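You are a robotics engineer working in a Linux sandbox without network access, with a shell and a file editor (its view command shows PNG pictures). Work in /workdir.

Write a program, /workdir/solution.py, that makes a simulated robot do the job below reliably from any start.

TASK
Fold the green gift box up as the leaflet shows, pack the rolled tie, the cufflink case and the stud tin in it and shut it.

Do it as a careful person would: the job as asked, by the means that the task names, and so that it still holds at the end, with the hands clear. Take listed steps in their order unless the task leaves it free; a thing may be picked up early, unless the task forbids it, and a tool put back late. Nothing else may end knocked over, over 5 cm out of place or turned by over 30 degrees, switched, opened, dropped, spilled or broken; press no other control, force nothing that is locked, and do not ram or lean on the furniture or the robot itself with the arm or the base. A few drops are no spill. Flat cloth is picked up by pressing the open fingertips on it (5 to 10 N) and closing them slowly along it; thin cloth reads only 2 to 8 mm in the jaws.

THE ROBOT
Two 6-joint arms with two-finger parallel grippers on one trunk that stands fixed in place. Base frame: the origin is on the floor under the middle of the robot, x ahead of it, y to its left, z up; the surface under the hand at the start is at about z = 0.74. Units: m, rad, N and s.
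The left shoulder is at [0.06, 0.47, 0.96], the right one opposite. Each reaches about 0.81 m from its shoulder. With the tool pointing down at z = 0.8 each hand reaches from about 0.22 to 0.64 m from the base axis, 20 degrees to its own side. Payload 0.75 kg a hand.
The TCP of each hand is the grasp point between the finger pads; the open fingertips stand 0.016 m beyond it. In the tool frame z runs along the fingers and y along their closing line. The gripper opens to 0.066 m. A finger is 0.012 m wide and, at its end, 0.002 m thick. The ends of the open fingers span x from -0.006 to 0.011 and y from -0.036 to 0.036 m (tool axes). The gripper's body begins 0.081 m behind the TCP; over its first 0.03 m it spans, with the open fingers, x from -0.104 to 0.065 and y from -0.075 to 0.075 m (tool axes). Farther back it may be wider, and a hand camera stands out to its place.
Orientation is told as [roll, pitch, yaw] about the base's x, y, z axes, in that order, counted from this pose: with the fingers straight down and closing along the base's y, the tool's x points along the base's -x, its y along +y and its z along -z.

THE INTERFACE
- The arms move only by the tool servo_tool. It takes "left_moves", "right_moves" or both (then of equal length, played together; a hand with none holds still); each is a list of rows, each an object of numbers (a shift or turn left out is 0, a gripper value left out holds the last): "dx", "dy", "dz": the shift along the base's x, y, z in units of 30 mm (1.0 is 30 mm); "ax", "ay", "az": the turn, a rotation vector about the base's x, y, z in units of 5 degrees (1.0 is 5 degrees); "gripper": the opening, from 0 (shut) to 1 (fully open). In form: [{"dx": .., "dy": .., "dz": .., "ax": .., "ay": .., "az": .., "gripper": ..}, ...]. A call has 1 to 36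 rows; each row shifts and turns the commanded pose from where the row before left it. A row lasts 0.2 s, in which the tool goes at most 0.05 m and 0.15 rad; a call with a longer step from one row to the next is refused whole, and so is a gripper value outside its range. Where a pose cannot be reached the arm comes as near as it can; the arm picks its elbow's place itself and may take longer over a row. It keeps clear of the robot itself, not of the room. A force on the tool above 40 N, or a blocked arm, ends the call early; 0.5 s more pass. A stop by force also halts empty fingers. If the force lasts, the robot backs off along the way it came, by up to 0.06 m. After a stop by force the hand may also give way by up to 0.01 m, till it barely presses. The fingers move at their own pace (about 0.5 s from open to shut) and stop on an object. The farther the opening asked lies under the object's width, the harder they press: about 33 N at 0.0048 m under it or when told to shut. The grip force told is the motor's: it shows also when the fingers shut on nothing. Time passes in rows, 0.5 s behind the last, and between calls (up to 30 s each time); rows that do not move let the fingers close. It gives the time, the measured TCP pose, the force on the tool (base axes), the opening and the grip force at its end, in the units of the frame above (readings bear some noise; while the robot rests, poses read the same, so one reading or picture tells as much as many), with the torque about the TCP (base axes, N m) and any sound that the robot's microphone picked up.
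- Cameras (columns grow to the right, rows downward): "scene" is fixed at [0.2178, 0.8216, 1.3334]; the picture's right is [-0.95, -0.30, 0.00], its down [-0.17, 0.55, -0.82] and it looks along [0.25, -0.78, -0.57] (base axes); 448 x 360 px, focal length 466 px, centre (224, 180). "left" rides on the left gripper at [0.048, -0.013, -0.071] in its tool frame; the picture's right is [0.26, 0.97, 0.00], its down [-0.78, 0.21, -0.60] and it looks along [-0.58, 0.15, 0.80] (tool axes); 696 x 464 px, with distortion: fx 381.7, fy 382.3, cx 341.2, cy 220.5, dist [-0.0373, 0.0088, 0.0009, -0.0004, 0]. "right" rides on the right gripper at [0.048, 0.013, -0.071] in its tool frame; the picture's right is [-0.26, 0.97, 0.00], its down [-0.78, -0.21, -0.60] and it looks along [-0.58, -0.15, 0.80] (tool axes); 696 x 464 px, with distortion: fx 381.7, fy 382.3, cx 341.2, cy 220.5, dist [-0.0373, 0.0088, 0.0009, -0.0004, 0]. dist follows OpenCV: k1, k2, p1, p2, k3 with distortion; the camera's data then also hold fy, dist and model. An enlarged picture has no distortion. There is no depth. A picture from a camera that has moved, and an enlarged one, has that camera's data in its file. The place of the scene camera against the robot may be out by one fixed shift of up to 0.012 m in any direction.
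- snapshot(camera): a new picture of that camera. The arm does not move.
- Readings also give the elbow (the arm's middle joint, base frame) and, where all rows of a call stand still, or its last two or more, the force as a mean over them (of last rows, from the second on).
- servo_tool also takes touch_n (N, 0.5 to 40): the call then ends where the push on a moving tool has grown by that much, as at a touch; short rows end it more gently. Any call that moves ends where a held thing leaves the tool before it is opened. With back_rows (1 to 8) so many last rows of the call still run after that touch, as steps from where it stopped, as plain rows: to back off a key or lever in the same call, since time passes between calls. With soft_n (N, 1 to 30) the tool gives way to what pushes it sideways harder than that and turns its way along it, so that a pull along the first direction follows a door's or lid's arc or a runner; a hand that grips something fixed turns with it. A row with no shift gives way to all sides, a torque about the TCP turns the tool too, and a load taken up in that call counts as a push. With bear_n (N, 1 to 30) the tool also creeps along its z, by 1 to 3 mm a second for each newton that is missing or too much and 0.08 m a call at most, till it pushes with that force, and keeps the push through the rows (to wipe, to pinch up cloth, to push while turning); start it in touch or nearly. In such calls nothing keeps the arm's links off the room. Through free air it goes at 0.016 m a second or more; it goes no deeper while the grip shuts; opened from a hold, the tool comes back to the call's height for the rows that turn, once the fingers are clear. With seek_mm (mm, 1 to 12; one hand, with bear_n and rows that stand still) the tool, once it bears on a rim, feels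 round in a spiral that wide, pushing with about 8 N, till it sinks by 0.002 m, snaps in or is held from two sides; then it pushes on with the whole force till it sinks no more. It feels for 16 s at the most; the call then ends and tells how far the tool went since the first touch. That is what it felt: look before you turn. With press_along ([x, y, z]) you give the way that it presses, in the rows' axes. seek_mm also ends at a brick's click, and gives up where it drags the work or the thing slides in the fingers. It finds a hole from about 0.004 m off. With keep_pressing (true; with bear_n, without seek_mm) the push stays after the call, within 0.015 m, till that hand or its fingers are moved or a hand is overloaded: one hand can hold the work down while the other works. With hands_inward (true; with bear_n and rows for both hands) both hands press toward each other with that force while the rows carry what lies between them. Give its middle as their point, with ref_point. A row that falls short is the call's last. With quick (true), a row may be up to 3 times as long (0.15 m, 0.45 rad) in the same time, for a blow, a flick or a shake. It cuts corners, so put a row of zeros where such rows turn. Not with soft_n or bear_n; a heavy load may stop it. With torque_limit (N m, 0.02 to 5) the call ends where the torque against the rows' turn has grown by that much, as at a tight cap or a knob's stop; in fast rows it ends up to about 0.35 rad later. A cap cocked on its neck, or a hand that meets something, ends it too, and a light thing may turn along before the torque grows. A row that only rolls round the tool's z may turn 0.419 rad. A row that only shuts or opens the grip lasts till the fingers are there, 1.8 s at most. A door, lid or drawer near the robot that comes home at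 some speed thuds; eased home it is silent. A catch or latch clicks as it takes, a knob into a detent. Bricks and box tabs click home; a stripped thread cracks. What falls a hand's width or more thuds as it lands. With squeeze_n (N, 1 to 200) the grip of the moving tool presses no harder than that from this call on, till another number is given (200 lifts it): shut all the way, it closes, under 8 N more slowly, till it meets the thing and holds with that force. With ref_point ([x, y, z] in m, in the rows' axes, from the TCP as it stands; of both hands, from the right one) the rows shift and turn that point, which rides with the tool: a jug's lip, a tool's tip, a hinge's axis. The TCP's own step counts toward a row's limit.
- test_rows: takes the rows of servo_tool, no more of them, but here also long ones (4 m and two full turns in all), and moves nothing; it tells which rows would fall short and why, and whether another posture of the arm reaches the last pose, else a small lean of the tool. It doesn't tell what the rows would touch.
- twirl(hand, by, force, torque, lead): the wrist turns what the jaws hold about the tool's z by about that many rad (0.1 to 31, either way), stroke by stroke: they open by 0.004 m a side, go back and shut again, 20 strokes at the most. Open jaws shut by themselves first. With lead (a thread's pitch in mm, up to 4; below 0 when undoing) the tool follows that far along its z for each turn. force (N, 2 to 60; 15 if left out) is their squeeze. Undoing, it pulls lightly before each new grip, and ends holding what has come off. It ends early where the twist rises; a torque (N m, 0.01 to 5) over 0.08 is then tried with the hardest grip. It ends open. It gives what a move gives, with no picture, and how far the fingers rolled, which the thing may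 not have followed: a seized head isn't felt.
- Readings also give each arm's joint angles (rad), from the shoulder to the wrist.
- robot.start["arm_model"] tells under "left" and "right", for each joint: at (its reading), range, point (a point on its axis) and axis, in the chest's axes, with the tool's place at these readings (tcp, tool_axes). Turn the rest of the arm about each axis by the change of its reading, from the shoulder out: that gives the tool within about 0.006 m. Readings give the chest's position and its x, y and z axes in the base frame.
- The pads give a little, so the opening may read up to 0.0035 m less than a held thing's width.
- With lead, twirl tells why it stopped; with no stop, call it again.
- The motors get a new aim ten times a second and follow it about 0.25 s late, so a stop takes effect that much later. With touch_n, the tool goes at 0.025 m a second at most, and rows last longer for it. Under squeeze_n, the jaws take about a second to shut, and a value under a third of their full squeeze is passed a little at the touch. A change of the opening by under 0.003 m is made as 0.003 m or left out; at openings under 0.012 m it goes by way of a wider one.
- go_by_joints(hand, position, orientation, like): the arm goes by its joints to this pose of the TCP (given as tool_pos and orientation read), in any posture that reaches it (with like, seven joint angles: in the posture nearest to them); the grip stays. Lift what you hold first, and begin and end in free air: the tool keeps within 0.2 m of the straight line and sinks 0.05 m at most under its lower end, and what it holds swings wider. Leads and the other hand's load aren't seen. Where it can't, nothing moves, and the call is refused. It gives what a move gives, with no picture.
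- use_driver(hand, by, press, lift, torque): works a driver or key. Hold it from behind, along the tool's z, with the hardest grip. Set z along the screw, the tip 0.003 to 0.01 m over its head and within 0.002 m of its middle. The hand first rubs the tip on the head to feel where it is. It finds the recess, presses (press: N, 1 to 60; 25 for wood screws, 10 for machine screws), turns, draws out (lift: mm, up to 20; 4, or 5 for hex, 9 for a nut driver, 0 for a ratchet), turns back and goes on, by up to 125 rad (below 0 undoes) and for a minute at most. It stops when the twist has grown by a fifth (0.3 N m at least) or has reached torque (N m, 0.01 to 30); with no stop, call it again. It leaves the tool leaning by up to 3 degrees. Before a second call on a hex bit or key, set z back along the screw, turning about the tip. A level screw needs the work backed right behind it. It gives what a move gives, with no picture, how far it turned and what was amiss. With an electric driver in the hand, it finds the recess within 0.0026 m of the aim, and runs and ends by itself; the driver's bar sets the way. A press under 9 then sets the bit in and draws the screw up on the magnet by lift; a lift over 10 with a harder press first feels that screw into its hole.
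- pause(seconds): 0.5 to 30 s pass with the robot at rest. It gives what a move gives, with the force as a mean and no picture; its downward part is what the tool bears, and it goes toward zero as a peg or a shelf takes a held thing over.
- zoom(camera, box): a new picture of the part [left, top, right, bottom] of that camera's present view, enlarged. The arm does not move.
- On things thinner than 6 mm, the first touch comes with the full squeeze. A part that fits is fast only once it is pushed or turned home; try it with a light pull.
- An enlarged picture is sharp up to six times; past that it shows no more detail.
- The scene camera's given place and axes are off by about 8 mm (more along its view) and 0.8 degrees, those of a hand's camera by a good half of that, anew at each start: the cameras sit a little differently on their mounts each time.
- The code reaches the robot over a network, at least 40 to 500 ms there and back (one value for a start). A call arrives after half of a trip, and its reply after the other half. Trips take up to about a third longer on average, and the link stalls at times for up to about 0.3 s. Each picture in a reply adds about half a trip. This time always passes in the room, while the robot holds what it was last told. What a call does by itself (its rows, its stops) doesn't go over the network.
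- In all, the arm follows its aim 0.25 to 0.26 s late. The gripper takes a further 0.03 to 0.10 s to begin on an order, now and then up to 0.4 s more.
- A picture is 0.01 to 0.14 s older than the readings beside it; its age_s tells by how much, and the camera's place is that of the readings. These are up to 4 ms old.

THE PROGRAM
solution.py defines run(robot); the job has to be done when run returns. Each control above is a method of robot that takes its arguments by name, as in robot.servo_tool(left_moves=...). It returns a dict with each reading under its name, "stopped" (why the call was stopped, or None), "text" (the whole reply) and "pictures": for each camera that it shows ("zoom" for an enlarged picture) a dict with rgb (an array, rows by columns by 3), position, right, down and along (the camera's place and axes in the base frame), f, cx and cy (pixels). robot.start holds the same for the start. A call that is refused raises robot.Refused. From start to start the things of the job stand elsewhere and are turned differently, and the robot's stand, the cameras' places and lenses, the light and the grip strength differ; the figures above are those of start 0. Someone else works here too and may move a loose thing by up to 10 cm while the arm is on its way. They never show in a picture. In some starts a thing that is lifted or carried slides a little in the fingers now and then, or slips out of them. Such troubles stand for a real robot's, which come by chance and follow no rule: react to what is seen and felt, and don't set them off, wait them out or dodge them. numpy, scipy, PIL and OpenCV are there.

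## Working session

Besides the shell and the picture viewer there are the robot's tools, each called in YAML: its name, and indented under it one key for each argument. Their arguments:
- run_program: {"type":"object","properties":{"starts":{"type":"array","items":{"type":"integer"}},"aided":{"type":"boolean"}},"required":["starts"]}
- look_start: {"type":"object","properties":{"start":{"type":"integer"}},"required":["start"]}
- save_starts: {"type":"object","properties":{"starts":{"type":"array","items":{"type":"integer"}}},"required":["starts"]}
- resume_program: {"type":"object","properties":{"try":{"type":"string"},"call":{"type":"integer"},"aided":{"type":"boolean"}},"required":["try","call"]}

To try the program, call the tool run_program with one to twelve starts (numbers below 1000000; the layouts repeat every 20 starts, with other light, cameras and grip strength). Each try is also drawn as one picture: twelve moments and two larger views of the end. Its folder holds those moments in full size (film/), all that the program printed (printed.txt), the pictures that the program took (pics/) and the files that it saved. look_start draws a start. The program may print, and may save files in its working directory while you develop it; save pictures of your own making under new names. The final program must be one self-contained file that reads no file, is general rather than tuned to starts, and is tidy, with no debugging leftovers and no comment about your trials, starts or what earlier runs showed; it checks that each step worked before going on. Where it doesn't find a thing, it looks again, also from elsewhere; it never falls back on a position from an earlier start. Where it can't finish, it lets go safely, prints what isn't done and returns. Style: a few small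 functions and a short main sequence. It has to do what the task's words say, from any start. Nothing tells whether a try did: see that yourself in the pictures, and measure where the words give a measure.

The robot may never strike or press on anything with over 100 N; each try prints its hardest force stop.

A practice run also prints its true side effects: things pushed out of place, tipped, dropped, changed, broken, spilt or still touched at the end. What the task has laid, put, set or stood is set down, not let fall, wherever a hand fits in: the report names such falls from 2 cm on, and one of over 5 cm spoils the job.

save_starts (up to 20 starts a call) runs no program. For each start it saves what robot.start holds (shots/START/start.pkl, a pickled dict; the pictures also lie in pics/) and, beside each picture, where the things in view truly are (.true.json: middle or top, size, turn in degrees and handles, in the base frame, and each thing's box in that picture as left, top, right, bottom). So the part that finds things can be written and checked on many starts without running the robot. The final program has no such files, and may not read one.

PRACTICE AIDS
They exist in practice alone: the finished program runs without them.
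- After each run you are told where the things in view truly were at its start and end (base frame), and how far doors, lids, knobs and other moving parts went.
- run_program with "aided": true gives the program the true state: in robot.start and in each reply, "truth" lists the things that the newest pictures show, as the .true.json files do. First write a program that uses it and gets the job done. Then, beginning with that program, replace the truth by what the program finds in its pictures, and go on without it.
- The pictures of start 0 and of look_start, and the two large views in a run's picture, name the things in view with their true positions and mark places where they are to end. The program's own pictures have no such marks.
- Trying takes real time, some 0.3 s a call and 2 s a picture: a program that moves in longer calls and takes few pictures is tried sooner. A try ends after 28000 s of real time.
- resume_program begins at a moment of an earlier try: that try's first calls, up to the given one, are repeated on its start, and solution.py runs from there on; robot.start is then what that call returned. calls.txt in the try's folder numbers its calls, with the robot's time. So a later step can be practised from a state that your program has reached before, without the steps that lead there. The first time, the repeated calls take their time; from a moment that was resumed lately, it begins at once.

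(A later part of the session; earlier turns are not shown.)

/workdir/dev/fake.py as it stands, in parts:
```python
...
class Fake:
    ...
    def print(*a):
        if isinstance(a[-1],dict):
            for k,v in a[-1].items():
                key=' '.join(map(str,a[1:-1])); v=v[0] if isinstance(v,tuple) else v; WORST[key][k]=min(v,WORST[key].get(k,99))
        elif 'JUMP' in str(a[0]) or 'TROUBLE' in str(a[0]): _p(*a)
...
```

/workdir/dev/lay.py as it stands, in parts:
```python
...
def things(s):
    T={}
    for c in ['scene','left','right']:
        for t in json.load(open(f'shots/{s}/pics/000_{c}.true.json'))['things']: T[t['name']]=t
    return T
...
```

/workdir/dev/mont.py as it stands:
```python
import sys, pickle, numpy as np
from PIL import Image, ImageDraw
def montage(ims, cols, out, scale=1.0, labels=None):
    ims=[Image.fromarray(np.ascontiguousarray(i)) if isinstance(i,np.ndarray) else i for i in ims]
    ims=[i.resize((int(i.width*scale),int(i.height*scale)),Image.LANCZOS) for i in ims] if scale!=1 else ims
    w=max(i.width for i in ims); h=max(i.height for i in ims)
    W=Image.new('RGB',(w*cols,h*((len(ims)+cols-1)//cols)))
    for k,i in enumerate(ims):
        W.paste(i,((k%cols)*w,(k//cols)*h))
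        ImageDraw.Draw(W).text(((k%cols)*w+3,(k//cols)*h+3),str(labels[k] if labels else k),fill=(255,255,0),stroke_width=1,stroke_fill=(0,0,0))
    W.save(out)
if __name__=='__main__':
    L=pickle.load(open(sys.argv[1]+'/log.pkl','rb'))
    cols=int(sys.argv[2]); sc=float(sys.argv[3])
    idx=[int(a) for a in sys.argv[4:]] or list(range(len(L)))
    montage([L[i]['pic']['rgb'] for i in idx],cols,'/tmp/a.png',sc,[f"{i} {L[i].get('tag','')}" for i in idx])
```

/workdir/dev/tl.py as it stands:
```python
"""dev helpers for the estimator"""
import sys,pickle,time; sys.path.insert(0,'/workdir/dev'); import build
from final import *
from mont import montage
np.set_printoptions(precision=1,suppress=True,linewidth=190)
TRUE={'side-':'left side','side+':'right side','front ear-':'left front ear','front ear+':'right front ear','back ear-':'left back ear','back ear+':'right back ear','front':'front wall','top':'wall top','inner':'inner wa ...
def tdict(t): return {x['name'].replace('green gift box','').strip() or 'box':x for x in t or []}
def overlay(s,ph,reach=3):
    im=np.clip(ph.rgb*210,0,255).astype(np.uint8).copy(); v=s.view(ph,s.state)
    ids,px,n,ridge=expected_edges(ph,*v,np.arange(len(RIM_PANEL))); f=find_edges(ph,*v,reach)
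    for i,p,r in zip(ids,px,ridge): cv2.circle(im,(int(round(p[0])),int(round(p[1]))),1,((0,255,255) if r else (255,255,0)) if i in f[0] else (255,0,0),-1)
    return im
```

```bash
cd /workdir; cat dev/mk.py dev/ed.py dev/build.py; wc -l dev/fake.py dev/brief.py dev/harness* 2>/dev/null; ls dev
```

```text
"""mk.py [--upto STEP] [--resume RUN CALL] [--body CODE]: solution.py = final.py + harness"""
import argparse,sys; sys.path.insert(0,'/workdir/dev'); import build
a=argparse.ArgumentParser(); a.add_argument('--upto',default=''); a.add_argument('--resume',nargs=2); a.add_argument('--body',default=''); a.add_argument('--cheat',action='store_true'); a=a.parse_args()
steps='park drag slide nick lever sweep turn_ear lift_front break_top lock_front press_ear hoist stand_back_wall put_in close_lid fold_ears fold_front raise_back_wall pack shut'.split()
open('/workdir/solution.py','w').write(open('/workdir/dev/final.py').read()+f"\nUPTO={a.upto!r}; RESUME={a.resume and (a.resume[0],int(a.resume[1]))!r}; BODY={a.body!r}; CHEAT={a.cheat}; STEPS={steps!r}\n"+open('/workdir/dev/harness.py').read())
def sub(f,*pairs):
    f='/workdir/dev/src/'+[x for x in __import__('os').listdir('/workdir/dev/src') if x.startswith(f)][0] if len(f)==1 else f
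    s=open(f).read()
    for a,b in zip(pairs[::2],pairs[1::2]):
        assert a in s,(f,a); s=s.replace(a,b)
    open(f,'w').write(s)
import glob
def build():
    open('/workdir/dev/final.py','w').write('\n\n'.join(open(f).read() for f in sorted(glob.glob('/workdir/dev/src/*.py'))))
build()
   71 dev/fake.py
   37 dev/brief.py
   94 dev/harness.py
  202 total
__pycache__
brief.py
build.py
bundle.py
card.py
clear.py
e1.py
e2.py
e3.py
e4.py
e5.py
e6.py
ed.py
fake.py
final.py
fold.py
fold3.py
fold4.py
fold5.py
fold6.py
geo1.py
harness.py
job.py
kerr.py
kin.py
lay.py
lib0.py
mk.py
mont.py
motion.py
off.py
pnp.py
pnp011.pkl
poses005.pkl
rect.py
rect2.py
show.sh
src
src_071
src_072
src_073
st.py
stiff.py
t1.py
t10.py
t11.py
t12.py
t13.py
t14.py
t15.py
t2.py
t3.py
t4.py
t5.py
t6.py
t7.py
t8.py
t9.py
tl.py
top.py
trail.py
trail2.py
trail3.py
trail4.py
trail5.py
true_poses.npy
xp.py
```

```bash
cd /workdir; cat dev/fake.py dev/brief.py dev/t15.py; ls runs | tail -20
```

```text
"""dry run of solution.py's motions without physics: ideal arms, the estimator is told that all went as expected"""
import sys,os,pickle,json; sys.path.insert(0,'/workdir/dev'); import build, final, clear
from final import *
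np.set_printoptions(precision=1,suppress=True,linewidth=190)
from lay import things
os.chdir('/workdir')
class Fake:
    class Refused(Exception): pass
    def __init__(s,n): s.start=pickle.load(open(f'shots/{n}/start.pkl','rb'))
NEAR={}; COUNT=[0,0]
def play(job,arm,joints,grips,loads=None,**k):
    other=job.other(arm); COUNT[0]+=(len(joints)-1)//36+1; COUNT[1]+=len(joints)
    if np.abs(np.diff(np.vstack([arm.goal,joints]),axis=0)).max()>0.3: print('   JUMP',arm.side,[f.name for f in __import__('traceback').extract_stack()[-5:-1]],np.degrees(np.vstack([arm.goal,joints])).round()[max(0,np.abs(np.diff(np.vstack([arm.goal,joints]),axis=0)).max(1).argmax()-2):][:6])
    Q=np.degrees(joints); lo,hi=np.degrees(arm.range.T); m=np.minimum(Q-lo,hi-Q)[:,[0,1,3,4,5]].min()
    for key,val,lim in (('lim%d'%[0,1,3,4,5][np.minimum(Q-lo,hi-Q)[:,[0,1,3,4,5]].min(0).argmin()],m,14),('pitch',np.abs(Q[:,4]).min(),14),('elbow',Q[:,2].min(),33)):
        if val<NEAR.get(arm.side[0]+key,lim): NEAR[arm.side[0]+key]=round(val)
    for q,g in list(zip(joints,grips))[::-2]:
        A={n.replace('front ear','fear').replace('back ear','bear'):job.box[n] for n in NAMES}
        for key,(d,what) in clear.report({arm.side:(*arm.pose(q),g),other.side:(*other.pose(),other.width)},job.box.at(0,0,0),job.box.axes,A).items():
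            if 'card' not in key and d<NEAR.get(key,(25,))[0]: NEAR[key]=(round(d),str(what))
    arm.q=arm.goal=arm.aim=np.array(joints[-1]); arm.grip=grips[-1]; arm.load=np.zeros(6) if loads is None else loads[-1]; arm.width=max(arm.grip,getattr(job,'holding',0) if arm.grip==0 else 0)
    job.clicks+=1
Job.play=play
def look(job):
    job.watch()
    for n,a in (job.outcomes or [{}])[0].items(): job.box[n]=a
    job.outcomes=()
    if getattr(job,'going',None): job.box.state[POSE]=job.going; job.going=None
Job.look=look; Job.photo=lambda job,arm:None
def wrap(name):
    f=getattr(final,name)
    def g(job,*a):
        if name=='slide': job.going=a[0]
        if name=='drag':
            arm,(p0,p1),*_=next(drags(job,a[0])); sp=p0[1]+p0[0][:,2]*TIP; sh=(p1[1]+p1[0][:,2]*TIP-sp)*.93; v=sp[1]
            yaw=job.box.state[POSE][2]+np.degrees(-0.7*sh[0]*(v-65)/((v-65)**2+167**2)); job.going=(*(job.box.at(*sp+sh)-about(UP,yaw)@sp)[:2],yaw); job.nd=getattr(job,'nd','')+f' {arm.side[0]}{v:.0f}'; job.nd+='(%d)'%min((np.array([*job.going[:2],0])+about(UP,yaw)@[0,v,0])[0] for v in (-130,230))
        job.holding=a[0].width if name in('park','put_in') else 56 if name=='nick' else 0
        f(job,*a)
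        if NEAR or V: print(' ',name,*[getattr(x,'name',x) for x in a],dict(NEAR))
        NEAR.clear()
    setattr(final,name,g)
for n in 'park drag slide nick lever sweep turn_ear lift_front break_top lock_front press_ear hoist stand_back_wall put_in close_lid'.split(): wrap(n)
def spot(job,t): job.stand_aside(job.left); peer(job,*job.places[t.name][0][:2]); return job.places[t.name]
final.spot=spot
if '-r' in sys.argv:
    import collections; WORST=collections.defaultdict(dict); rng=np.random.default_rng(0); _p=print
    def bring(job,place,slack=1): job.box.state[POSE]=place+rng.choice([-1,1],3)*rng.uniform(.6,1,3)*[6,12,3]*slack
    final.bring=bring
    def print(*a):
        if isinstance(a[-1],dict):
            for k,v in a[-1].items():
                key=' '.join(map(str,a[1:-1])); v=v[0] if isinstance(v,tuple) else v; WORST[key][k]=min(v,WORST[key].get(k,99))
        elif 'JUMP' in str(a[0]) or 'TROUBLE' in str(a[0]): _p(*a)
    __import__('atexit').register(lambda:[_p(k,v) for k,v in WORST.items()])
V='-v' in sys.argv; P=np.load('dev/true_poses.npy')
for n in map(int,[a for a in sys.argv[1:] if a[0]!='-']):
    job=Job(Fake(n)); T={**things(n+20),**things(n)}; job.box.state[POSE]=P[n]*[1000,1000,180/np.pi]; print('start',n)
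    for t in THINGS: job.places[t.name]=np.r_[1000*np.array(T.get(t.name,{'centre':[.55,-.2]})['centre'][:2]),TABLE],T.get(t.name,{'yaw':0})['yaw']
    job.box.locate=lambda *a:0; job.box.fit=lambda *a,**k:[1]; final.Photo=lambda *a:None
    if '-r' in sys.argv:
        for a in job.arms: a.errors=rng.normal(size=11)*ARM_DOUBT[:11]*.7
    here=job.box.state[POSE].copy(); job.box.locate=lambda *a:job.box.state.__setitem__(POSE,here)
    try:
        job.calibrate(); print('  cal',dict(NEAR)); NEAR.clear(); clear_the_table(job); print('  parked',[p[0][:2] for p in job.places.values()])
        if '-p' in sys.argv: bring(job,SIDES[0].place); bring(job,SIDES[1].place); print('  drags',job.nd); continue
        for c in SIDES: bend(job,c)
        fold_ears(job); fold_front(job)
        for c in LID_PARTS: bend(job,c)
        raise_back_wall(job); pack(job); shut(job)
    except Trouble as e: print('TROUBLE',e)
    print(COUNT)
"""brief.py NNN [starts]: one compact line of steps per start, anomalies in full"""
import sys,glob,re
KEY={'nick':'s+','lift_front':'F T I','break_top':'F T I s- s+','lock_front':'F T I','hoist':'B L','stand_back_wall':'B L','close_lid':'B L fl'}
short=lambda n:n.replace('front ear','fe').replace('back ear','be').replace('side','s').replace('wing','w').replace('flap','fl')
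for d in sorted(glob.glob(f'/workdir/runs/{sys.argv[1]}_*')):
    if sys.argv[2:] and d.split('start')[-1] not in sys.argv[2:]: continue
    out=[]; key=''; bias=None; sub=False
    for l in open(d+'/out.txt'):
        l=re.sub(r'\s+',' ',l).strip().replace('[ ','[')
        m=re.match(r'(\w+) (.*)t=\d+$',l)
        if m and not l.startswith('END'):
            if m[1] in('drag','slide'): out.append(m[1][0]); sub=True
            elif m[1] in('park','put_in'): out.append(m[1][:3]+':'+m[2].split()[-1])
            elif m[1] not in('fold_ears','fold_front','raise_back_wall','pack','shut'): key=KEY.get(m[1],short(m[2].strip())); out.append(m[1].split('_')[0])
        elif l.startswith(('look','calibrated')):
            e=re.search(r'err \[(.*?)\]',l); call=re.search(r'\[(\d+)\]',l)[1]; parts=l.split('|')
            if e:
                e=[float(x) for x in e[1].split()]; bias=bias or e; T=dict(re.findall(r'(\S+)=(-?\d+)',parts[1])); E=dict(re.findall(r'(\S+)~(-?\d+)',parts[2]))
                if max(abs(a-b) for a,b in zip(e,bias))>3: out.append(f'POSE{[round(a-b) for a,b in zip(e,bias)]}@{call}')
            else: T=dict(re.findall(r'(\S+)=(-?\d+)',l)); E={}
            if l.startswith('look') and float(l.split()[1])<0.78: out.append('share'+l.split()[1])
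            if not sub and key: out[-1]+='('+' '.join(f'{k}={T.get(k,0)}' for k in key.split())+f')@{call}'
            bad={k:v for k,v in E.items() if abs(int(v)-int(T.get(k,0)))>7 and not(k in 'TI' and int(T.get('F',0))>85) and not(int(T.get('L',0))>80 and k not in 'BL')}
            if bad: out.append('SEEN{'+' '.join(f'{k}~{v}/{T.get(k,0)}' for k,v in bad.items())+'}')
            sub=False
        elif l.startswith('.. call'):
            if 'left the tool' in l or 'click' not in l: out.append('<'+re.sub(r'stopped in row|\(\w+ hand\):|the force on the tool passed its limit|\(the rea.*|; the comm.*','',l[8:]).replace('  ',' ')+'>')
            else: out.append('click'*l.count('click'))
        elif l.startswith('END'): out.append('\n  '+re.sub(r' from \S+','',l[:l.find('[')])+(l[l.find('[(')+1:] if '-i' in sys.argv else ''))
        elif l.startswith('spot'):
            if not l.endswith('tilt 0') and 'tilt' in l: out.append('TILT:'+l[5:])
        elif l.startswith('!!'):
            m=re.match(r'!! (.*) moved (\d+) .*call (\d+)',l)
            if int(m[2])>32 or 'box' in m[1]: out.append(f'!!{m[1].split()[-1]}{m[2]}@{m[3]}')
        elif 'force on the tool' in l: pass
        elif not l.startswith(('offsets',)): out.append('\n  '+l[:130]+'\n ')
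    print('##',d.split('_')[-1],' '.join(out))
from off import *
r=Run('073_start24'); calls=[c for c in r.files if 77<=c<=110]; print(calls)
box=r.sight(r.log['states'][77]); ims=[]
for c in calls[:4]:
    p=r.photo(c); cam=box.camera(p); print(c,[(t.name,np.round(find_thing(t,p,cam)[0],2)) for t in THINGS])
    m=TIN.colour(*np.moveaxis(p.rgb,2,0)); im=np.clip(p.rgb*210,0,255).astype(np.uint8).copy(); im2=im.copy(); im2[m]=(255,0,255); ims.append(np.hstack([im,im2]))
cv2.imwrite('/tmp/a.png',np.vstack(ims[1:3])[...,::-1])
072_start20
072_start21
072_start22
072_start23
072_start31
072_start32
073_start24
073_start25
073_start26
073_start27
073_start28
073_start29
073_start30
073_start31
073_start32
073_start33
073_start34
073_start35
074_start27
075_start25
```

```bash
cd /workdir; cat dev/harness.py dev/off.py; python3 dev/brief.py 073 | cut -c1-1500
```

```text
# ================================================================ dev harness
import pickle as _pk, builtins as _b, time as _t, traceback as _tb
np.set_printoptions(precision=1, suppress=True, linewidth=200)
_OUT = open('out.txt', 'w'); _FINE = open('fine.txt', 'w')
def print(*a): _b.print(*a, file=_OUT, flush=True); _b.print(*a, file=_FINE, flush=True)
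_TRUE = {'side-':'left side','side+':'right side','front ear-':'left front ear','front ear+':'right front ear','back ear-':'left back ear','back ear+':'right back ear','front':'front wall','top':'wall top','inner':'inner wall','back':'back wall','lid':'lid','wing-':'left lid wing','wing+':'right lid wing','flap':'lid flap'}
_SH = {n: n.replace('front ear', 'fe').replace('back ear', 'be').replace('side', 's').replace('wing', 'w').replace('front', 'F').replace('top', 'T').replace('inner', 'I').replace('back', 'B').replace('lid', 'L').replace('flap', 'fl') for n in _TRUE}
class _Done(Exception): pass
class _H:
    calls = 0; time = 0; T = {}; job = None; looks = []; states = {}; reply = None; photos = []
def _true_pose():
    b = _H.T.get('box'); return None if not b else np.array([b['centre'][0] * 1000, b['centre'][1] * 1000, b['yaw']])
def _true_angles(): return {n: _H.T[t]['now'] for n, t in _TRUE.items() if t in _H.T}
def _tr(): return f"{_true_pose()} " + ' '.join(f'{_SH[n]}={a:.0f}' for n, a in _true_angles().items() if abs(a) > 0.7) + (f" tilt {_H.T['box']['tilt']}" if _H.T.get('box', {}).get('tilt') else '')
class _Proxy:
    def __init__(s, robot): s._r = robot; s.start = robot.start; s.Refused = robot.Refused; s._note(robot.start)
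    def _note(s, r):
        _H.time = r.get('time', _H.time); _H.reply = r = {**(_H.reply or {}), **r}
        for t in r.get('truth') or []:
            n = t['name'].replace('green gift box', '').strip() or 'box'; old = _H.T.get(n); _H.T[n] = t
            if old and n in ('box', 'rolled tie', 'cufflink case', 'stud tin', 'box leaflet'):
                d = 1000 * np.linalg.norm(np.subtract(t['centre'], old['centre']))
                if d > (15 if n == 'box' else 4):
                    far = min(np.linalg.norm(np.subtract(t['centre'], r[a + '_tool_pos'])) for a in ('left', 'right'))
                    if far > (0.27 if n == 'box' else 0.05) or n == 'box leaflet': print(f'  !! {n} moved {d:.0f} to {t["centre"]} call {_H.calls} hand {far:.2f} away')
    def __getattr__(s, name):
        def call(**k):
            _H.calls += 1; r = getattr(s._r, name)(**k); s._note(r)
            if name == 'servo_tool':
                a = 'left' if 'left_moves' in k else 'right'; heard = [l for l in r['text'].split('\n') if 'heard' in l]
                arm = getattr(_H.job, a); box = _H.job.box; tp = _true_pose(); arm.read(r); R, p = arm.pose()
                B, o = (box.axes, box.at(0, 0, 0)) if tp is None else (about(UP, tp[2]), np.r_[tp[:2], TABLE])
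                _b.print(f'   {_H.calls} {a[0]}', *[B.T @ (p + R @ [0, f * arm.width / 2, TIP] - o) for f in (-1, 1)], f'w {arm.width:.1f} F', B.T @ r[a + '_wrist_force'], '|', _tr(), *heard, file=_FINE, flush=True)
                if heard or r['stopped']: print(f'  .. call {_H.calls}', a, (r['stopped'] or '')[:90], *heard)
            return r
        return call
def _dump():
    _pk.dump(dict(looks=_H.looks, states=_H.states, photos=_H.photos, model={k: v for k, v in _H.start.items() if k != 'pictures'}), open('log.pkl', 'wb'))
def _state(job):
    return _pk.dumps(dict(box={k: v for k, v in job.box.__dict__.items() if k != 'arms'}, arms=[a.__dict__ for a in job.arms], job={k: v for k, v in job.__dict__.items() if k not in ('robot', 'left', 'right', 'arms', 'box')}, T=_H.T))
def _wrap(owner, name, before=None, after=None):
    f = owner[name] if isinstance(owner, dict) else getattr(owner, name)
    def g(*a, **k):
        before and before(*a, **k); r = f(*a, **k); after and after(r, *a, **k); return r
    owner.__setitem__(name, g) if isinstance(owner, dict) else setattr(owner, name, g)
def _report(tag, job):
    tp, ta, box = _true_pose(), _true_angles(), job.box
    if tp is None: return print(f'    {tag} [{_H.calls}]', box.state[POSE], ' '.join(f'{_SH[n]}={box[n]:.0f}' for n in _TRUE if abs(box[n]) > 1.5))
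    print(f'    {tag} [{_H.calls}] err', box.state[POSE] - tp, '|', _tr(), '|', ' '.join(f'{_SH[n]}~{box[n]:.0f}' for n, a in ta.items() if abs(box[n] - a) > 2.5))
def _cheat(job):
    tp, ta, box = _true_pose(), _true_angles(), job.box
    if not CHEAT or tp is None or not hasattr(job, 'bias'): return
    if np.abs(box.state[POSE] - tp - job.bias).max() > 5: print('    CHEAT pose'); box.state[POSE] = tp + job.bias
    for n, a in ta.items():
        if abs(box[n] - a) > 7 and n not in box.fixed: print('    CHEAT', n); box[n] = a
def _photo(r, job, arm):
    r.call = _H.calls; _H.photos.append(dict(call=_H.calls, side=arm.side, q=arm.q, T=dict(_H.T), state=job.box.state.copy()))
def _pre_look(job, *a, **k): _H.before = _state(job)
def _post_look(r, job, *a, **k):
    _H.looks.append(dict(call=_H.calls, before=_H.before, args=(a, k), after=job.box.state.copy(), T=dict(_H.T), share=r)); _report('look %.2f' % r, job); _cheat(job); _H.states[_H.calls] = _state(job); _dump()
def _post_cal(r, job):
    _report('calibrated', job); print('    offsets', *[np.r_[np.degrees(a.errors[:8]), a.errors[8:]] for a in job.arms], 'eye', job.box.state[14:17], job.box.state[31:34])
    if _true_pose() is not None: job.bias = job.box.state[POSE] - _true_pose()
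def _post_spot(r, job, thing):
    t = _H.T.get(thing.name); _H.states[_H.calls] = _state(job)
    print(f'    spot {thing.name} [{_H.calls}]', r[0][:2], r[1], *(('err', r[0][:2] - 1000 * np.array(t['centre'][:2]), round((r[1] - t['yaw'] + 90) % 180 - 90) if thing is CASE else '', 'z', t['centre'][2], 'tilt', t.get('tilt')) if t else ()))
def _step(name):
    def before(job, *a, **k):
        tag = name + ' ' + ' '.join(str(getattr(x, 'name', x)) for x in a[:1])
        if UPTO and tag.startswith(UPTO): raise _Done()
        print(f'{tag} t={_H.time:.0f}')
    return before
_wrap(Job, 'photo', after=_photo); _wrap(Job, 'look', _pre_look, _post_look); _wrap(Job, 'calibrate', after=_post_cal); _wrap(globals(), 'spot', after=_post_spot)
for _n in STEPS: _n in globals() and _wrap(globals(), _n, _step(_n))
_init, _run = Job.__init__, run
def _job_init(job, robot):
    _init(job, robot); _H.job = job
    if RESUME:
        S = _pk.loads(_H.old['states'][RESUME[1]]); job.box.__dict__.update(S['box']); job.__dict__.update(S['job']); _H.T = {**S['T'], **_H.T}
        for a, d in zip(job.arms, S['arms']): a.__dict__.update(d)
Job.__init__ = _job_init
def run(robot):
    if RESUME:
        _H.old = _pk.load(open(f'/workdir/runs/{RESUME[0]}/log.pkl', 'rb')); _H.calls = RESUME[1]
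        for k in ('arm_model', 'chest position'): robot.start.setdefault(k, _H.old['model'][k])
    _H.start = robot.start; t0 = _t.time()
    try:
        if BODY: exec(BODY, {**globals(), 'job': Job(_Proxy(robot))})
        else: _run(_Proxy(robot))
    except _Done: pass
    except Exception: print(_tb.format_exc()[-900:])
    print(f'END t={_H.time:.0f} calls {_H.calls} wall {_t.time() - t0:.0f} from {_t.strftime("%H:%M:%S", _t.gmtime(t0))} cpu {_t.process_time():.0f}', _tr(), [(n, _H.T[n]['centre']) for n in ('rolled tie', 'cufflink case', 'stud tin') if n in _H.T]); _dump()
"""offline access to a run's photos"""
from tl import *
import json,glob,os,copy
import final
SH={n: n.replace('front ear', 'fe').replace('back ear', 'be').replace('side', 's').replace('wing', 'w').replace('front', 'F').replace('top', 'T').replace('inner', 'I').replace('back', 'B').replace('lid', 'L').replace('flap', 'fl') for n in TRUE}
class Run:
    def __init__(s,name):
        s.dir=glob.glob(f'/workdir/runs/{name}')[0]; s.log=pickle.load(open(s.dir+'/log.pkl','rb')); m=s.log['model']
        s.arms=[Arm(a,m) for a in ('left','right')]; s.meta={p['call']:p for p in s.log['photos']}
        files=[f[:-5] for f in sorted(glob.glob(s.dir+'/pics/*.json'),key=lambda f:int(os.path.basename(f).split('_')[0])) if not os.path.basename(f).startswith('000')]
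        s.files=dict(zip(sorted(s.meta),files[-len(s.meta):]))
    def photo(s,call):
        m=s.meta[call]; f=s.files[call]; assert f.endswith(m['side']); pic=json.load(open(f+'.json')); pic['rgb']=cv2.imread(f+'.png')[...,::-1]
        arm=s.arms[m['side']=='right']; arm.q=m['q']; return Photo(pic,arm)
    def sight(s,blob):
        S=pickle.loads(blob); box=Sight(s.arms); box.__dict__.update(S['box']); return box
def true_pose(T): b=T['box']; return np.array([b['centre'][0]*1000,b['centre'][1]*1000,b['yaw']])
def true_angles(T): return {n:T[t]['now'] for n,t in TRUE.items() if t in T}
## start24 par:tie par:case par:tin 
  set the stud tin aside: the stud tin was not found
  d d d nick(s+=4)@183 sweep(s+=81)@217 d lever(s-=13)@252 sweep(s-=86)@286 turn d(be-=80)@321 turn(fe-=81)@342 turn d(be+=82)@376 turn(fe+=84)@396 lift(F=42 T=10 I=1)@426 break <437 right 2 the held thing left the tool>(F=25 T=39 I=1 s-=80 s+=78)@447 lock clickclick(F=90 T=80 I=99)@496 SEEN{fe+~76/90} s lever(w+=9)@529 s sweep(w+=97)@575 s lever(w-=12)@608 sweep(w-=93)@642 lever(fl=12)@663 sweep(fl=57)@691 press(be-=98)@714 press s(be+=98)@749 hoist(B=15 L=-1)@772 stand(B=30 L=0)@798 put:tie(B=30 L=0)@818 put:case(B=30 L=0)@841 put:tin 
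  pack the stud tin: the stud tin was not found
 (B=30 L=0)@875 put:tin 
  pack the stud tin: the stud tin was not found
 (B=30 L=0)@905 put:tin 
  pack the stud tin: the stud tin was not found
 (B=30 L=0)@935 put:tin 
  pack the stud tin: the stud tin was not found
 (B=30 L=0)@965 put:tin 
  pack the stud tin: the stud tin was not found
 (B=30 L=0)@995 
  The job is not finished: could not pack the stud tin
  
  END t=2428 calls 997 wall 2042 cpu 105 
## start25 par:tin par:tie par:case d nick(s+=2)@129 d sweep(s+=78)@177 d d lever(s-=13)@226 sweep(s-=83)@260 turn(be-=80)@281 turn(fe-=80)@302 turn d(be+=78)@336 turn(fe+=76)@356 lift(F=0 T=0 I=0)@386 lift(F=42 T=5 I=1)@416 break <427 right 3 the held thing left the tool>(F=20 T=40 I=3 s-=79 s+=73)@437 lock clickclick(F=89 T=91 I=88)@493 SEEN{fe+~76/90} s lever(w+=10)@526 sweep(w+=95)@560 s lever(w-=12)@593 sweep(w-=92)@627 lever(fl=12)@648 sweep(fl=55)@676 press(be-=94)@699 press s s(be+=95)@746 hoist(B=14 L=-1)@769 stand(B=29 L=0)@795 put:tie(B=29 L=0)@814 put:case(B=29 L=0)@837 put:tin(B=29 L=0)@860 close(B=87 L=93 fl=86)@902 
  END t=1867 calls 902 wall 1726 cpu 111 
## start26 par:case par:tin !!tie38@65 par:tie d nick(s+=4)@132 sweep(s+=82)@166 d d lever(s-=14)@215 sweep(s-=85)@249 SEEN{be-~-48/-36} turn(be-=81)@270 turn(fe-=80)@291 turn d(be+=81)@325 turn(fe+=77)@345 lift(F=40 T=11 I=1)@375 break(F=22 T=39 I=1 s-=80 s+=76)@396 lock clickclick(F=89 T=90 I=90)@452 s lever(w+=8)@485 s sweep(w+=96)@531 s lever(w-=13)@564 sweep(w-=93)@598 lever 
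  bend the flap panel: a pose is out of reach
  <609 right heard: thud>(fl=8)@618 lever(fl=13)@639 sweep(fl=56)@667 press(be-=96)@690 press s(be+=96)@725 hoist(B=14 L=-1)@748 stand(B=30 L=0)@774 put:tie(B=30 L=0)@793 put:case(B=30 L=0)@816 put:tin(B=30 L=0)@839 close(B=88 L=94 fl=86)@881 
  END t=2055 calls 881 wall 1894 cpu 110 
## start27 par:case par:tin par:tie 
  set the rolled tie aside: the fingers met something above the rolled tie
  par:tie 
  set the rolled tie aside: the fingers met something above the rolled tie
  par:tie 
  set the rolled tie aside: the fingers met something above the rolled tie
  par:tie 
  set the rolled tie aside: the fingers met something above the rolled tie
  par:tie 
  set the rolled tie aside: the fingers met something above the rolled tie
  
  The job is not finished: could not set the rolled tie aside
  
  END t=294 calls 155 wall 208 cpu 16 
## start28 par:tie par:tin par:case d d nick(s+=5)@143 d sweep(s+=82)@191 d lever(s-=12)@226 sweep(s-=84)@260 turn(be-=78)@281 turn(fe-=81)@302 turn d(be+=78)@336 turn(fe+=78)@356 lift(F=0 T=7 I=-1)@386 lift(F=41 T=10 I=1)@416 break <427 right 7 the held thing left the tool>(F=20 T=42 I=1 s-=79 s+=76)@437 lock clickclick(F=90 T=81 I=98)@493 SEEN{fe+~76/90} s lever(w+=8)@526 sweep(w+=96)@560 s lever(w-=12)@593 sweep(w-=94)@627 lever(fl=12)@648 sweep(fl=53)@676 press(be-=97)@699 press s(be+=96)@734 hoist(B=15 L=-1)@757 stand(B=30 L=0)@783 put:tie(B=30 L=0)@803 put:case(B=30 L=0)@826 put:tin(B=30 L=0)@849 close(B=88 L=95 fl=85)@891 
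  END t=2026 calls 891 wall 1847 cpu 111 
## start29 par:case par:tie par:tin d d d d d nick(s+=4)@185 d sweep(s+=78)@233 d lever(s-=13)@268 sweep <291 right 3  at 40 N >(s-=87)@301 turn d(be-=79)@336 turn(fe-=82)@357 turn d(be+=82)@391 turn(fe+=77)@411 lift(F=41 T=13 I=1)@441 break(F=24 T=38 I=1 s-=82 s+=73)@462 lock clickclick(F=89 T=90 I=89)@518 SEEN{fe+~75/90} s lever(w+=9)@551 sweep(w+=95)@585 s lever(w-=11)@618 sweep(w-=91)@652 lever(fl=12)@673 sweep(fl=54)@701 press(be-=95)@724 press s(be+=95)@759 hoist(B=15 L=-1)@782 stand(B=29 L=0)@808 put:tie(B=29 L=0)@827 put:case(B=29 L=0)@851 put:tin(B=29 L=0)@874 close(B=88 L=94 fl=86)@916 
  END t=1922 calls 916 wall 1785 cpu 112 
## start30 par:tie par:case d d d nick(s+=4)@140 d d sweep(s+=80)@202 d lever(s-=12)@237 sweep(s-=85)@271 turn(be-=78)@292 turn(fe-=78)@313 turn d(be+=77)@347 turn(fe+=81)@367 lift(F=40 T=14 I=1)@397 break(F=24 T=39 I=1 s-=79 s+=76)@418 lock clickclick(F=89 T=95 I=84)@474 SEEN{fe+~74/90} s lever(w+=9)@507 sweep(w+=96)@541 s lever(w-=11)@574 sweep(w-=93)@608 lever(fl=12)@629 sweep(fl=52)@657 press(be-=95)@680 press s(be+=96)@715 hoist(B=15 L=-1)@738 stand(B=30 L=0)@764 put:tie(B=30 L=0)@783 put:case(B=30 L=0)@806 put:tin(B=30 L=0)@829 close(B=88 L=95 fl=85)@871 
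  END t=2018 calls 871 wall 1837 cpu 106 
## start31 par:tie par:tin par:case d d nick(s+=0)@143 d sweep(s+=0)@191 nick(s+=4)@210 d sweep(s+=79)@258 d d lever(s-=12)@307 d sweep(s-=85)@355 turn(be-=82)@376 turn(fe-=79)@397 turn d(be+=76)@431 turn(fe+=77)@451 lift(F=43 T=1 I=1)@481 break(F=22 T=41 I=1 s-=79 s+=75)@502 lock clickclick(F=89 T=92 I=87)@558 s lever(w+=9)@591 sweep(w+=96)@625 s lever(w-=12)@658 sweep(w-=92)@692 lever(fl=12)@713 sweep(fl=52)@741 press(be-=97)@764 press s(be+=96)@799 hoist(B=15 L=0)@822 stand(B=30 L=0)@848 put:tie(B=29 L=0)@868 put:case(B=29 L=0)@891 put:tin(B=29 L=0)@914 close(B=88 L=95 fl=85)@956 
  END t=2181 calls 956 wall 1983 cpu 114 
## start32 par:case par:tie par:tin d d d d nick(s+=3)@171 d sweep(s+=82)@219 d d d lever(s-=11)@282 sweep <305 right 3  at 40 N >(s-=85)@315 SEEN{fe-~-28/-14} turn d SEEN{fe-~-29/-14}(be-=79)@350 SEEN{fe-~-27/-14} turn(fe-=80)@371 turn d <387 left 16  at 40 N >(be+=-29)@398 turn d <401 right 6  at 40 N > <404 left 9 the arm was blocked (hand on the other arm)> 
  turn the back ear+ in: stopped in row 9 (left hand): the arm was blocked (hand on the other arm); the commanded pose is now the me
  <407 left 8 the arm was blocked (hand on the other arm)> 
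  The job is not finished: stopped in row 8 (left hand): the arm was blocked (hand on the other arm); the commanded pose is now the 
  
  END t=898 calls 411 wall 748 cpu 53 
## start33 par:case par:tin par:tie d d nick(s+=3)@143 d sweep(s+=81)@191 d lever(s-=12)@226 sweep(s-=84)@260 turn(be-=80)@281 turn(fe-=82)@302 turn d(be+=77)@336 turn(fe+=77)@356 lift(F=41 T=11 I=1)@386 break(F=24 T=38 I=2 s-=80 s+=76)@407 lock clickclick(F=89 T=94 I=85)@463 SEEN{fe+~75/90} s lever(w+=9)@496 sweep(w+=96)@530 s lever(w-=10)@563 sweep(w-=91)@597 lever(fl=12)@618 sweep(fl=54)@646 press(be-=96)@669 press s(be+=96)@704 hoist(B=16 L=-1)@727 stand(B=30 L=0)@753 put:tie(B=30 L=0)@772 put:case(B=30 L=0)@795 put:tin(B=30 L=0)@818 close(B=87 L=93 fl=86)@860 SEEN{B~111/87 L~68/93} 
  END t=1971 calls 860 wall 1801 cpu 105 
## start34 par:tin par:case d d <96 left 3  at 44 N > d d nick(s+=5)@152 sweep(s+=80)@186 d lever(s-=13)@221 sweep(s-=83)@255 turn(be-=78)@276 turn(fe-=77)@297 turn d(be+=77)@331 turn(fe+=76)@351 lift <363 right 4  at 40 N >(F=0 T=0 I=0)@372 lift(F=41 T=8 I=1)@402 SEEN{T~-1/8} break(F=24 T=38 I=1 s-=77 s+=74)@423 lock clickclick(F=89 T=90 I=89)@479 SEEN{fe+~76/90} s lever(w+=9)@512 sweep(w+=94)@546 s s lever(w-=12)@591 sweep(w-=91)@625 lever(fl=12)@646 sweep(fl=55)@674 press(be-=95)@697 press s(be+=95)@732 hoist(B=15 L=-1)@755 stand(B=30 L=0)@781 s put:tie(B=29 L=0)@812 put:case(B=29 L=0)@835 put:tin(B=29 L=0)@858 close(B=88 L=95 fl=85)@900 
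  END t=1880 calls 900 wall 1730 cpu 113 
## start35 par:tin par:case par:tie d nick(s+=4)@129 sweep(s+=80)@163 d lever(s-=13)@198 sweep(s-=84)@232 turn(be-=77)@253 turn(fe-=77)@274 turn d(be+=81)@308 turn(fe+=80)@328 lift(F=41 T=8 I=1)@358 SEEN{T~-0/8} break <369 right 7 the held thing left the tool>(F=24 T=41 I=1 s-=77 s+=76)@379 lock clickclick(F=89 T=95 I=84)@435 SEEN{fe+~75/90} s lever(w+=10)@468 sweep(w+=96)@502 s lever(w-=11)@535 sweep(w-=91)@569 lever(fl=12)@590 sweep(fl=51)@618 press(be-=97)@641 press s(be+=96)@676 hoist(B=14 L=-1)@699 stand(B=29 L=0)@725 put:tie(B=29 L=0)@744 put:case(B=29 L=0)@767 put:tin(B=29 L=0)@790 close(B=88 L=95 fl=85)@832 
  END t=1805 calls 832 wall 1665 cpu 106 
```

```bash
cd /workdir; cat dev/lay.py | head -30; python3 - <<'E'
import sys; sys.path.insert(0,'dev')
from lay import things
import numpy as np
for n in range(20):
    T={**things(n+20),**things(n)}
    print(n,[(k.split()[-1],[round(1000*x) for x in T[k]['centre'][:2]],round(T[k]['yaw']) if 'case' in k else '') for k in ('rolled tie','cufflink case','stud tin') if k in T])
E
grep -h '!!' runs/07[23]*/out.txt | head -30
```

```text
import sys, json, pickle, numpy as np, cv2
sys.path.insert(0,'dev')
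from card import PANELS
from top import topview
from mont import montage
def things(s):
    T={}
    for c in ['scene','left','right']:
        for t in json.load(open(f'shots/{s}/pics/000_{c}.true.json'))['things']: T[t['name']]=t
    return T
if __name__=='__main__':
    P=np.load('dev/true_poses.npy'); ims=[]; res=0.003
    px=lambda x,y:(int((0.6-y)/res),int((0.85-x)/res))
    for s in range(20):
        S=pickle.load(open(f'shots/{s}/start.pkl','rb')); im=topview(S['pictures']['scene'],0.74,res).copy(); T=things(s)
        a=P[s][2]; R=np.array([[np.cos(a),-np.sin(a)],[np.sin(a),np.cos(a)]])
        for p in PANELS.values():
            cv2.polylines(im,[np.array([px(*(R@np.array(q)/1000+P[s][:2])) for q in p[3]])],True,(255,0,255),1)
        for n,c in (('rolled tie',(255,0,0)),('cufflink case',(0,0,255)),('stud tin',(255,200,0))):
            if n in T: cv2.circle(im,px(*T[n]['centre'][:2]),9,c,2)
        if 'box leaflet' in T:
            t=T['box leaflet']; cv2.polylines(im,[cv2.boxPoints((px(*t['centre'][:2]),(t['size'][1]/res,t['size'][0]/res),-t['yaw'])).astype(int)],True,(0,255,255),1)
        cv2.line(im,px(.18,.6),px(.18,-.6),(255,255,255),1)
        for x in (.3,.4,.5,.6):
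            for y in (-.2,0,.2,.4): cv2.circle(im,px(x,y),1,(255,0,0),-1)
        ims.append(im[20:260,:360])
        print(s,np.round(P[s][:2],2),round(np.degrees(a)),[T[n]['centre'][:2] if n in T else None for n in ('rolled tie','cufflink case','stud tin')],(T['box leaflet']['centre'][:2],T['box leaflet']['yaw']) if 'box leaflet' in T else None)
    montage(ims,5,'/tmp/a.png')
0 [('tie', [506, -207], ''), ('case', [592, -120], 106), ('tin', [280, -70], '')]
1 [('tie', [449, -98], ''), ('case', [366, -155], -95), ('tin', [349, -70], '')]
2 [('tie', [414, -131], ''), ('case', [419, -40], 25), ('tin', [318, 26], '')]
3 [('tie', [569, -54], ''), ('case', [326, -167], 67), ('tin', [325, -70], '')]
4 [('tie', [623, -142], ''), ('case', [602, -234], 42), ('tin', [436, -218], '')]
5 [('tie', [408, -127], ''), ('case', [324, -125], 33), ('tin', [499, 69], '')]
6 [('tie', [324, -146], ''), ('case', [642, -108], 80), ('tin', [308, -42], '')]
7 [('case', [369, -104], -70), ('tin', [291, -112], '')]
8 [('tie', [433, -12], ''), ('case', [282, -244], 85), ('tin', [274, -50], '')]
9 [('tie', [639, -176], ''), ('case', [596, -91], -97), ('tin', [397, -125], '')]
10 [('tie', [419, -175], ''), ('case', [298, -247], -149), ('tin', [474, -268], '')]
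11 [('tie', [438, -127], ''), ('case', [336, -206], -22), ('tin', [425, -255], '')]
12 [('tie', [535, -144], ''), ('case', [521, 31], -154), ('tin', [383, -5], '')]
13 [('tie', [296, -81], ''), ('case', [533, -142], -122), ('tin', [428, -67], '')]
14 [('tie', [400, -277], ''), ('case', [321, -90], -158), ('tin', [525, -29], '')]
15 [('tie', [285, -236], ''), ('case', [443, -204], 88), ('tin', [591, -56], '')]
16 [('tie', [393, -344], ''), ('case', [594, -264], 153), ('tin', [505, -241], '')]
17 [('tie', [582, -137], ''), ('case', [634, -302], -48), ('tin', [429, -207], '')]
18 [('tie', [572, -323], ''), ('case', [317, -360], 135), ('tin', [565, -128], '')]
19 [('tie', [535, -237], ''), ('case', [411, -302], 158), ('tin', [282, -234], '')]
  !! rolled tie moved 25 to [0.301, -0.01, 0.761] call 856 hand 0.10 away
  !! cufflink case moved 30 to [0.381, -0.008, 0.757] call 856 hand 0.10 away
  !! stud tin moved 27 to [0.34, -0.056, 0.755] call 856 hand 0.05 away
  !! cufflink case moved 4 to [0.39, -0.035, 0.756] call 799 hand 0.12 away
  !! stud tin moved 4 to [0.343, -0.091, 0.754] call 799 hand 0.06 away
  !! rolled tie moved 4 to [0.303, -0.043, 0.76] call 813 hand 0.14 away
  !! cufflink case moved 4 to [0.388, -0.041, 0.756] call 813 hand 0.14 away
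  !! stud tin moved 4 to [0.341, -0.097, 0.754] call 813 hand 0.09 away
  !! rolled tie moved 59 to [0.393, -0.251, 0.757] call 744 hand 0.08 away
  !! rolled tie moved 15 to [0.298, -0.025, 0.76] call 812 hand 0.10 away
  !! cufflink case moved 17 to [0.381, -0.02, 0.756] call 812 hand 0.10 away
  !! stud tin moved 32 to [0.34, -0.053, 0.766] call 812 hand 0.06 away
  !! rolled tie moved 4 to [0.296, -0.032, 0.76] call 838 hand 0.13 away
  !! cufflink case moved 5 to [0.379, -0.028, 0.756] call 838 hand 0.14 away
  !! stud tin moved 5 to [0.337, -0.061, 0.766] call 838 hand 0.10 away
  !! rolled tie moved 6 to [0.292, -0.033, 0.76] call 893 hand 0.10 away
  !! cufflink case moved 5 to [0.377, -0.03, 0.756] call 893 hand 0.11 away
  !! stud tin moved 6 to [0.327, -0.077, 0.754] call 893 hand 0.06 away
  !! rolled tie moved 21 to [0.293, -0.012, 0.76] call 894 hand 0.10 away
  !! cufflink case moved 22 to [0.38, -0.008, 0.756] call 894 hand 0.11 away
  !! stud tin moved 22 to [0.328, -0.055, 0.754] call 894 hand 0.06 away
  !! cufflink case moved 5 to [0.378, -0.013, 0.756] call 920 hand 0.13 away
  !! stud tin moved 4 to [0.326, -0.06, 0.754] call 920 hand 0.10 away
  !! rolled tie moved 38 to [0.331, -0.183, 0.757] call 65 hand 0.16 away
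```

```bash
cd /workdir; ls runs/073_start32 | head; grep -c "out of reach" runs/07[23]*/calls.txt; grep -h "out of reach" runs/073_start32/calls.txt | cut -c1-300 | head; sed -n 395,405p runs/073_start32/calls.txt | cut -c1-250
```

```text
calls.txt
film
film.png
fine.txt
log.pkl
out.txt
pics
printed.txt
solution.py
runs/072_start20/calls.txt:0
runs/072_start21/calls.txt:0
runs/072_start22/calls.txt:0
runs/072_start23/calls.txt:0
runs/072_start31/calls.txt:0
runs/072_start32/calls.txt:0
runs/073_start24/calls.txt:0
runs/073_start25/calls.txt:0
runs/073_start26/calls.txt:0
runs/073_start27/calls.txt:0
runs/073_start28/calls.txt:0
runs/073_start29/calls.txt:0
runs/073_start30/calls.txt:0
runs/073_start31/calls.txt:0
runs/073_start32/calls.txt:0
runs/073_start33/calls.txt:0
runs/073_start34/calls.txt:0
runs/073_start35/calls.txt:0
395 863.8 s servo_tool
396 864.0 s snapshot
397 865.2 s servo_tool
398 865.5 s snapshot
399 875.5 s servo_tool
400 877.7 s servo_tool
401 879.6 s servo_tool
402 881.2 s servo_tool
403 882.8 s servo_tool
404 885.2 s servo_tool
405 886.8 s servo_tool
```

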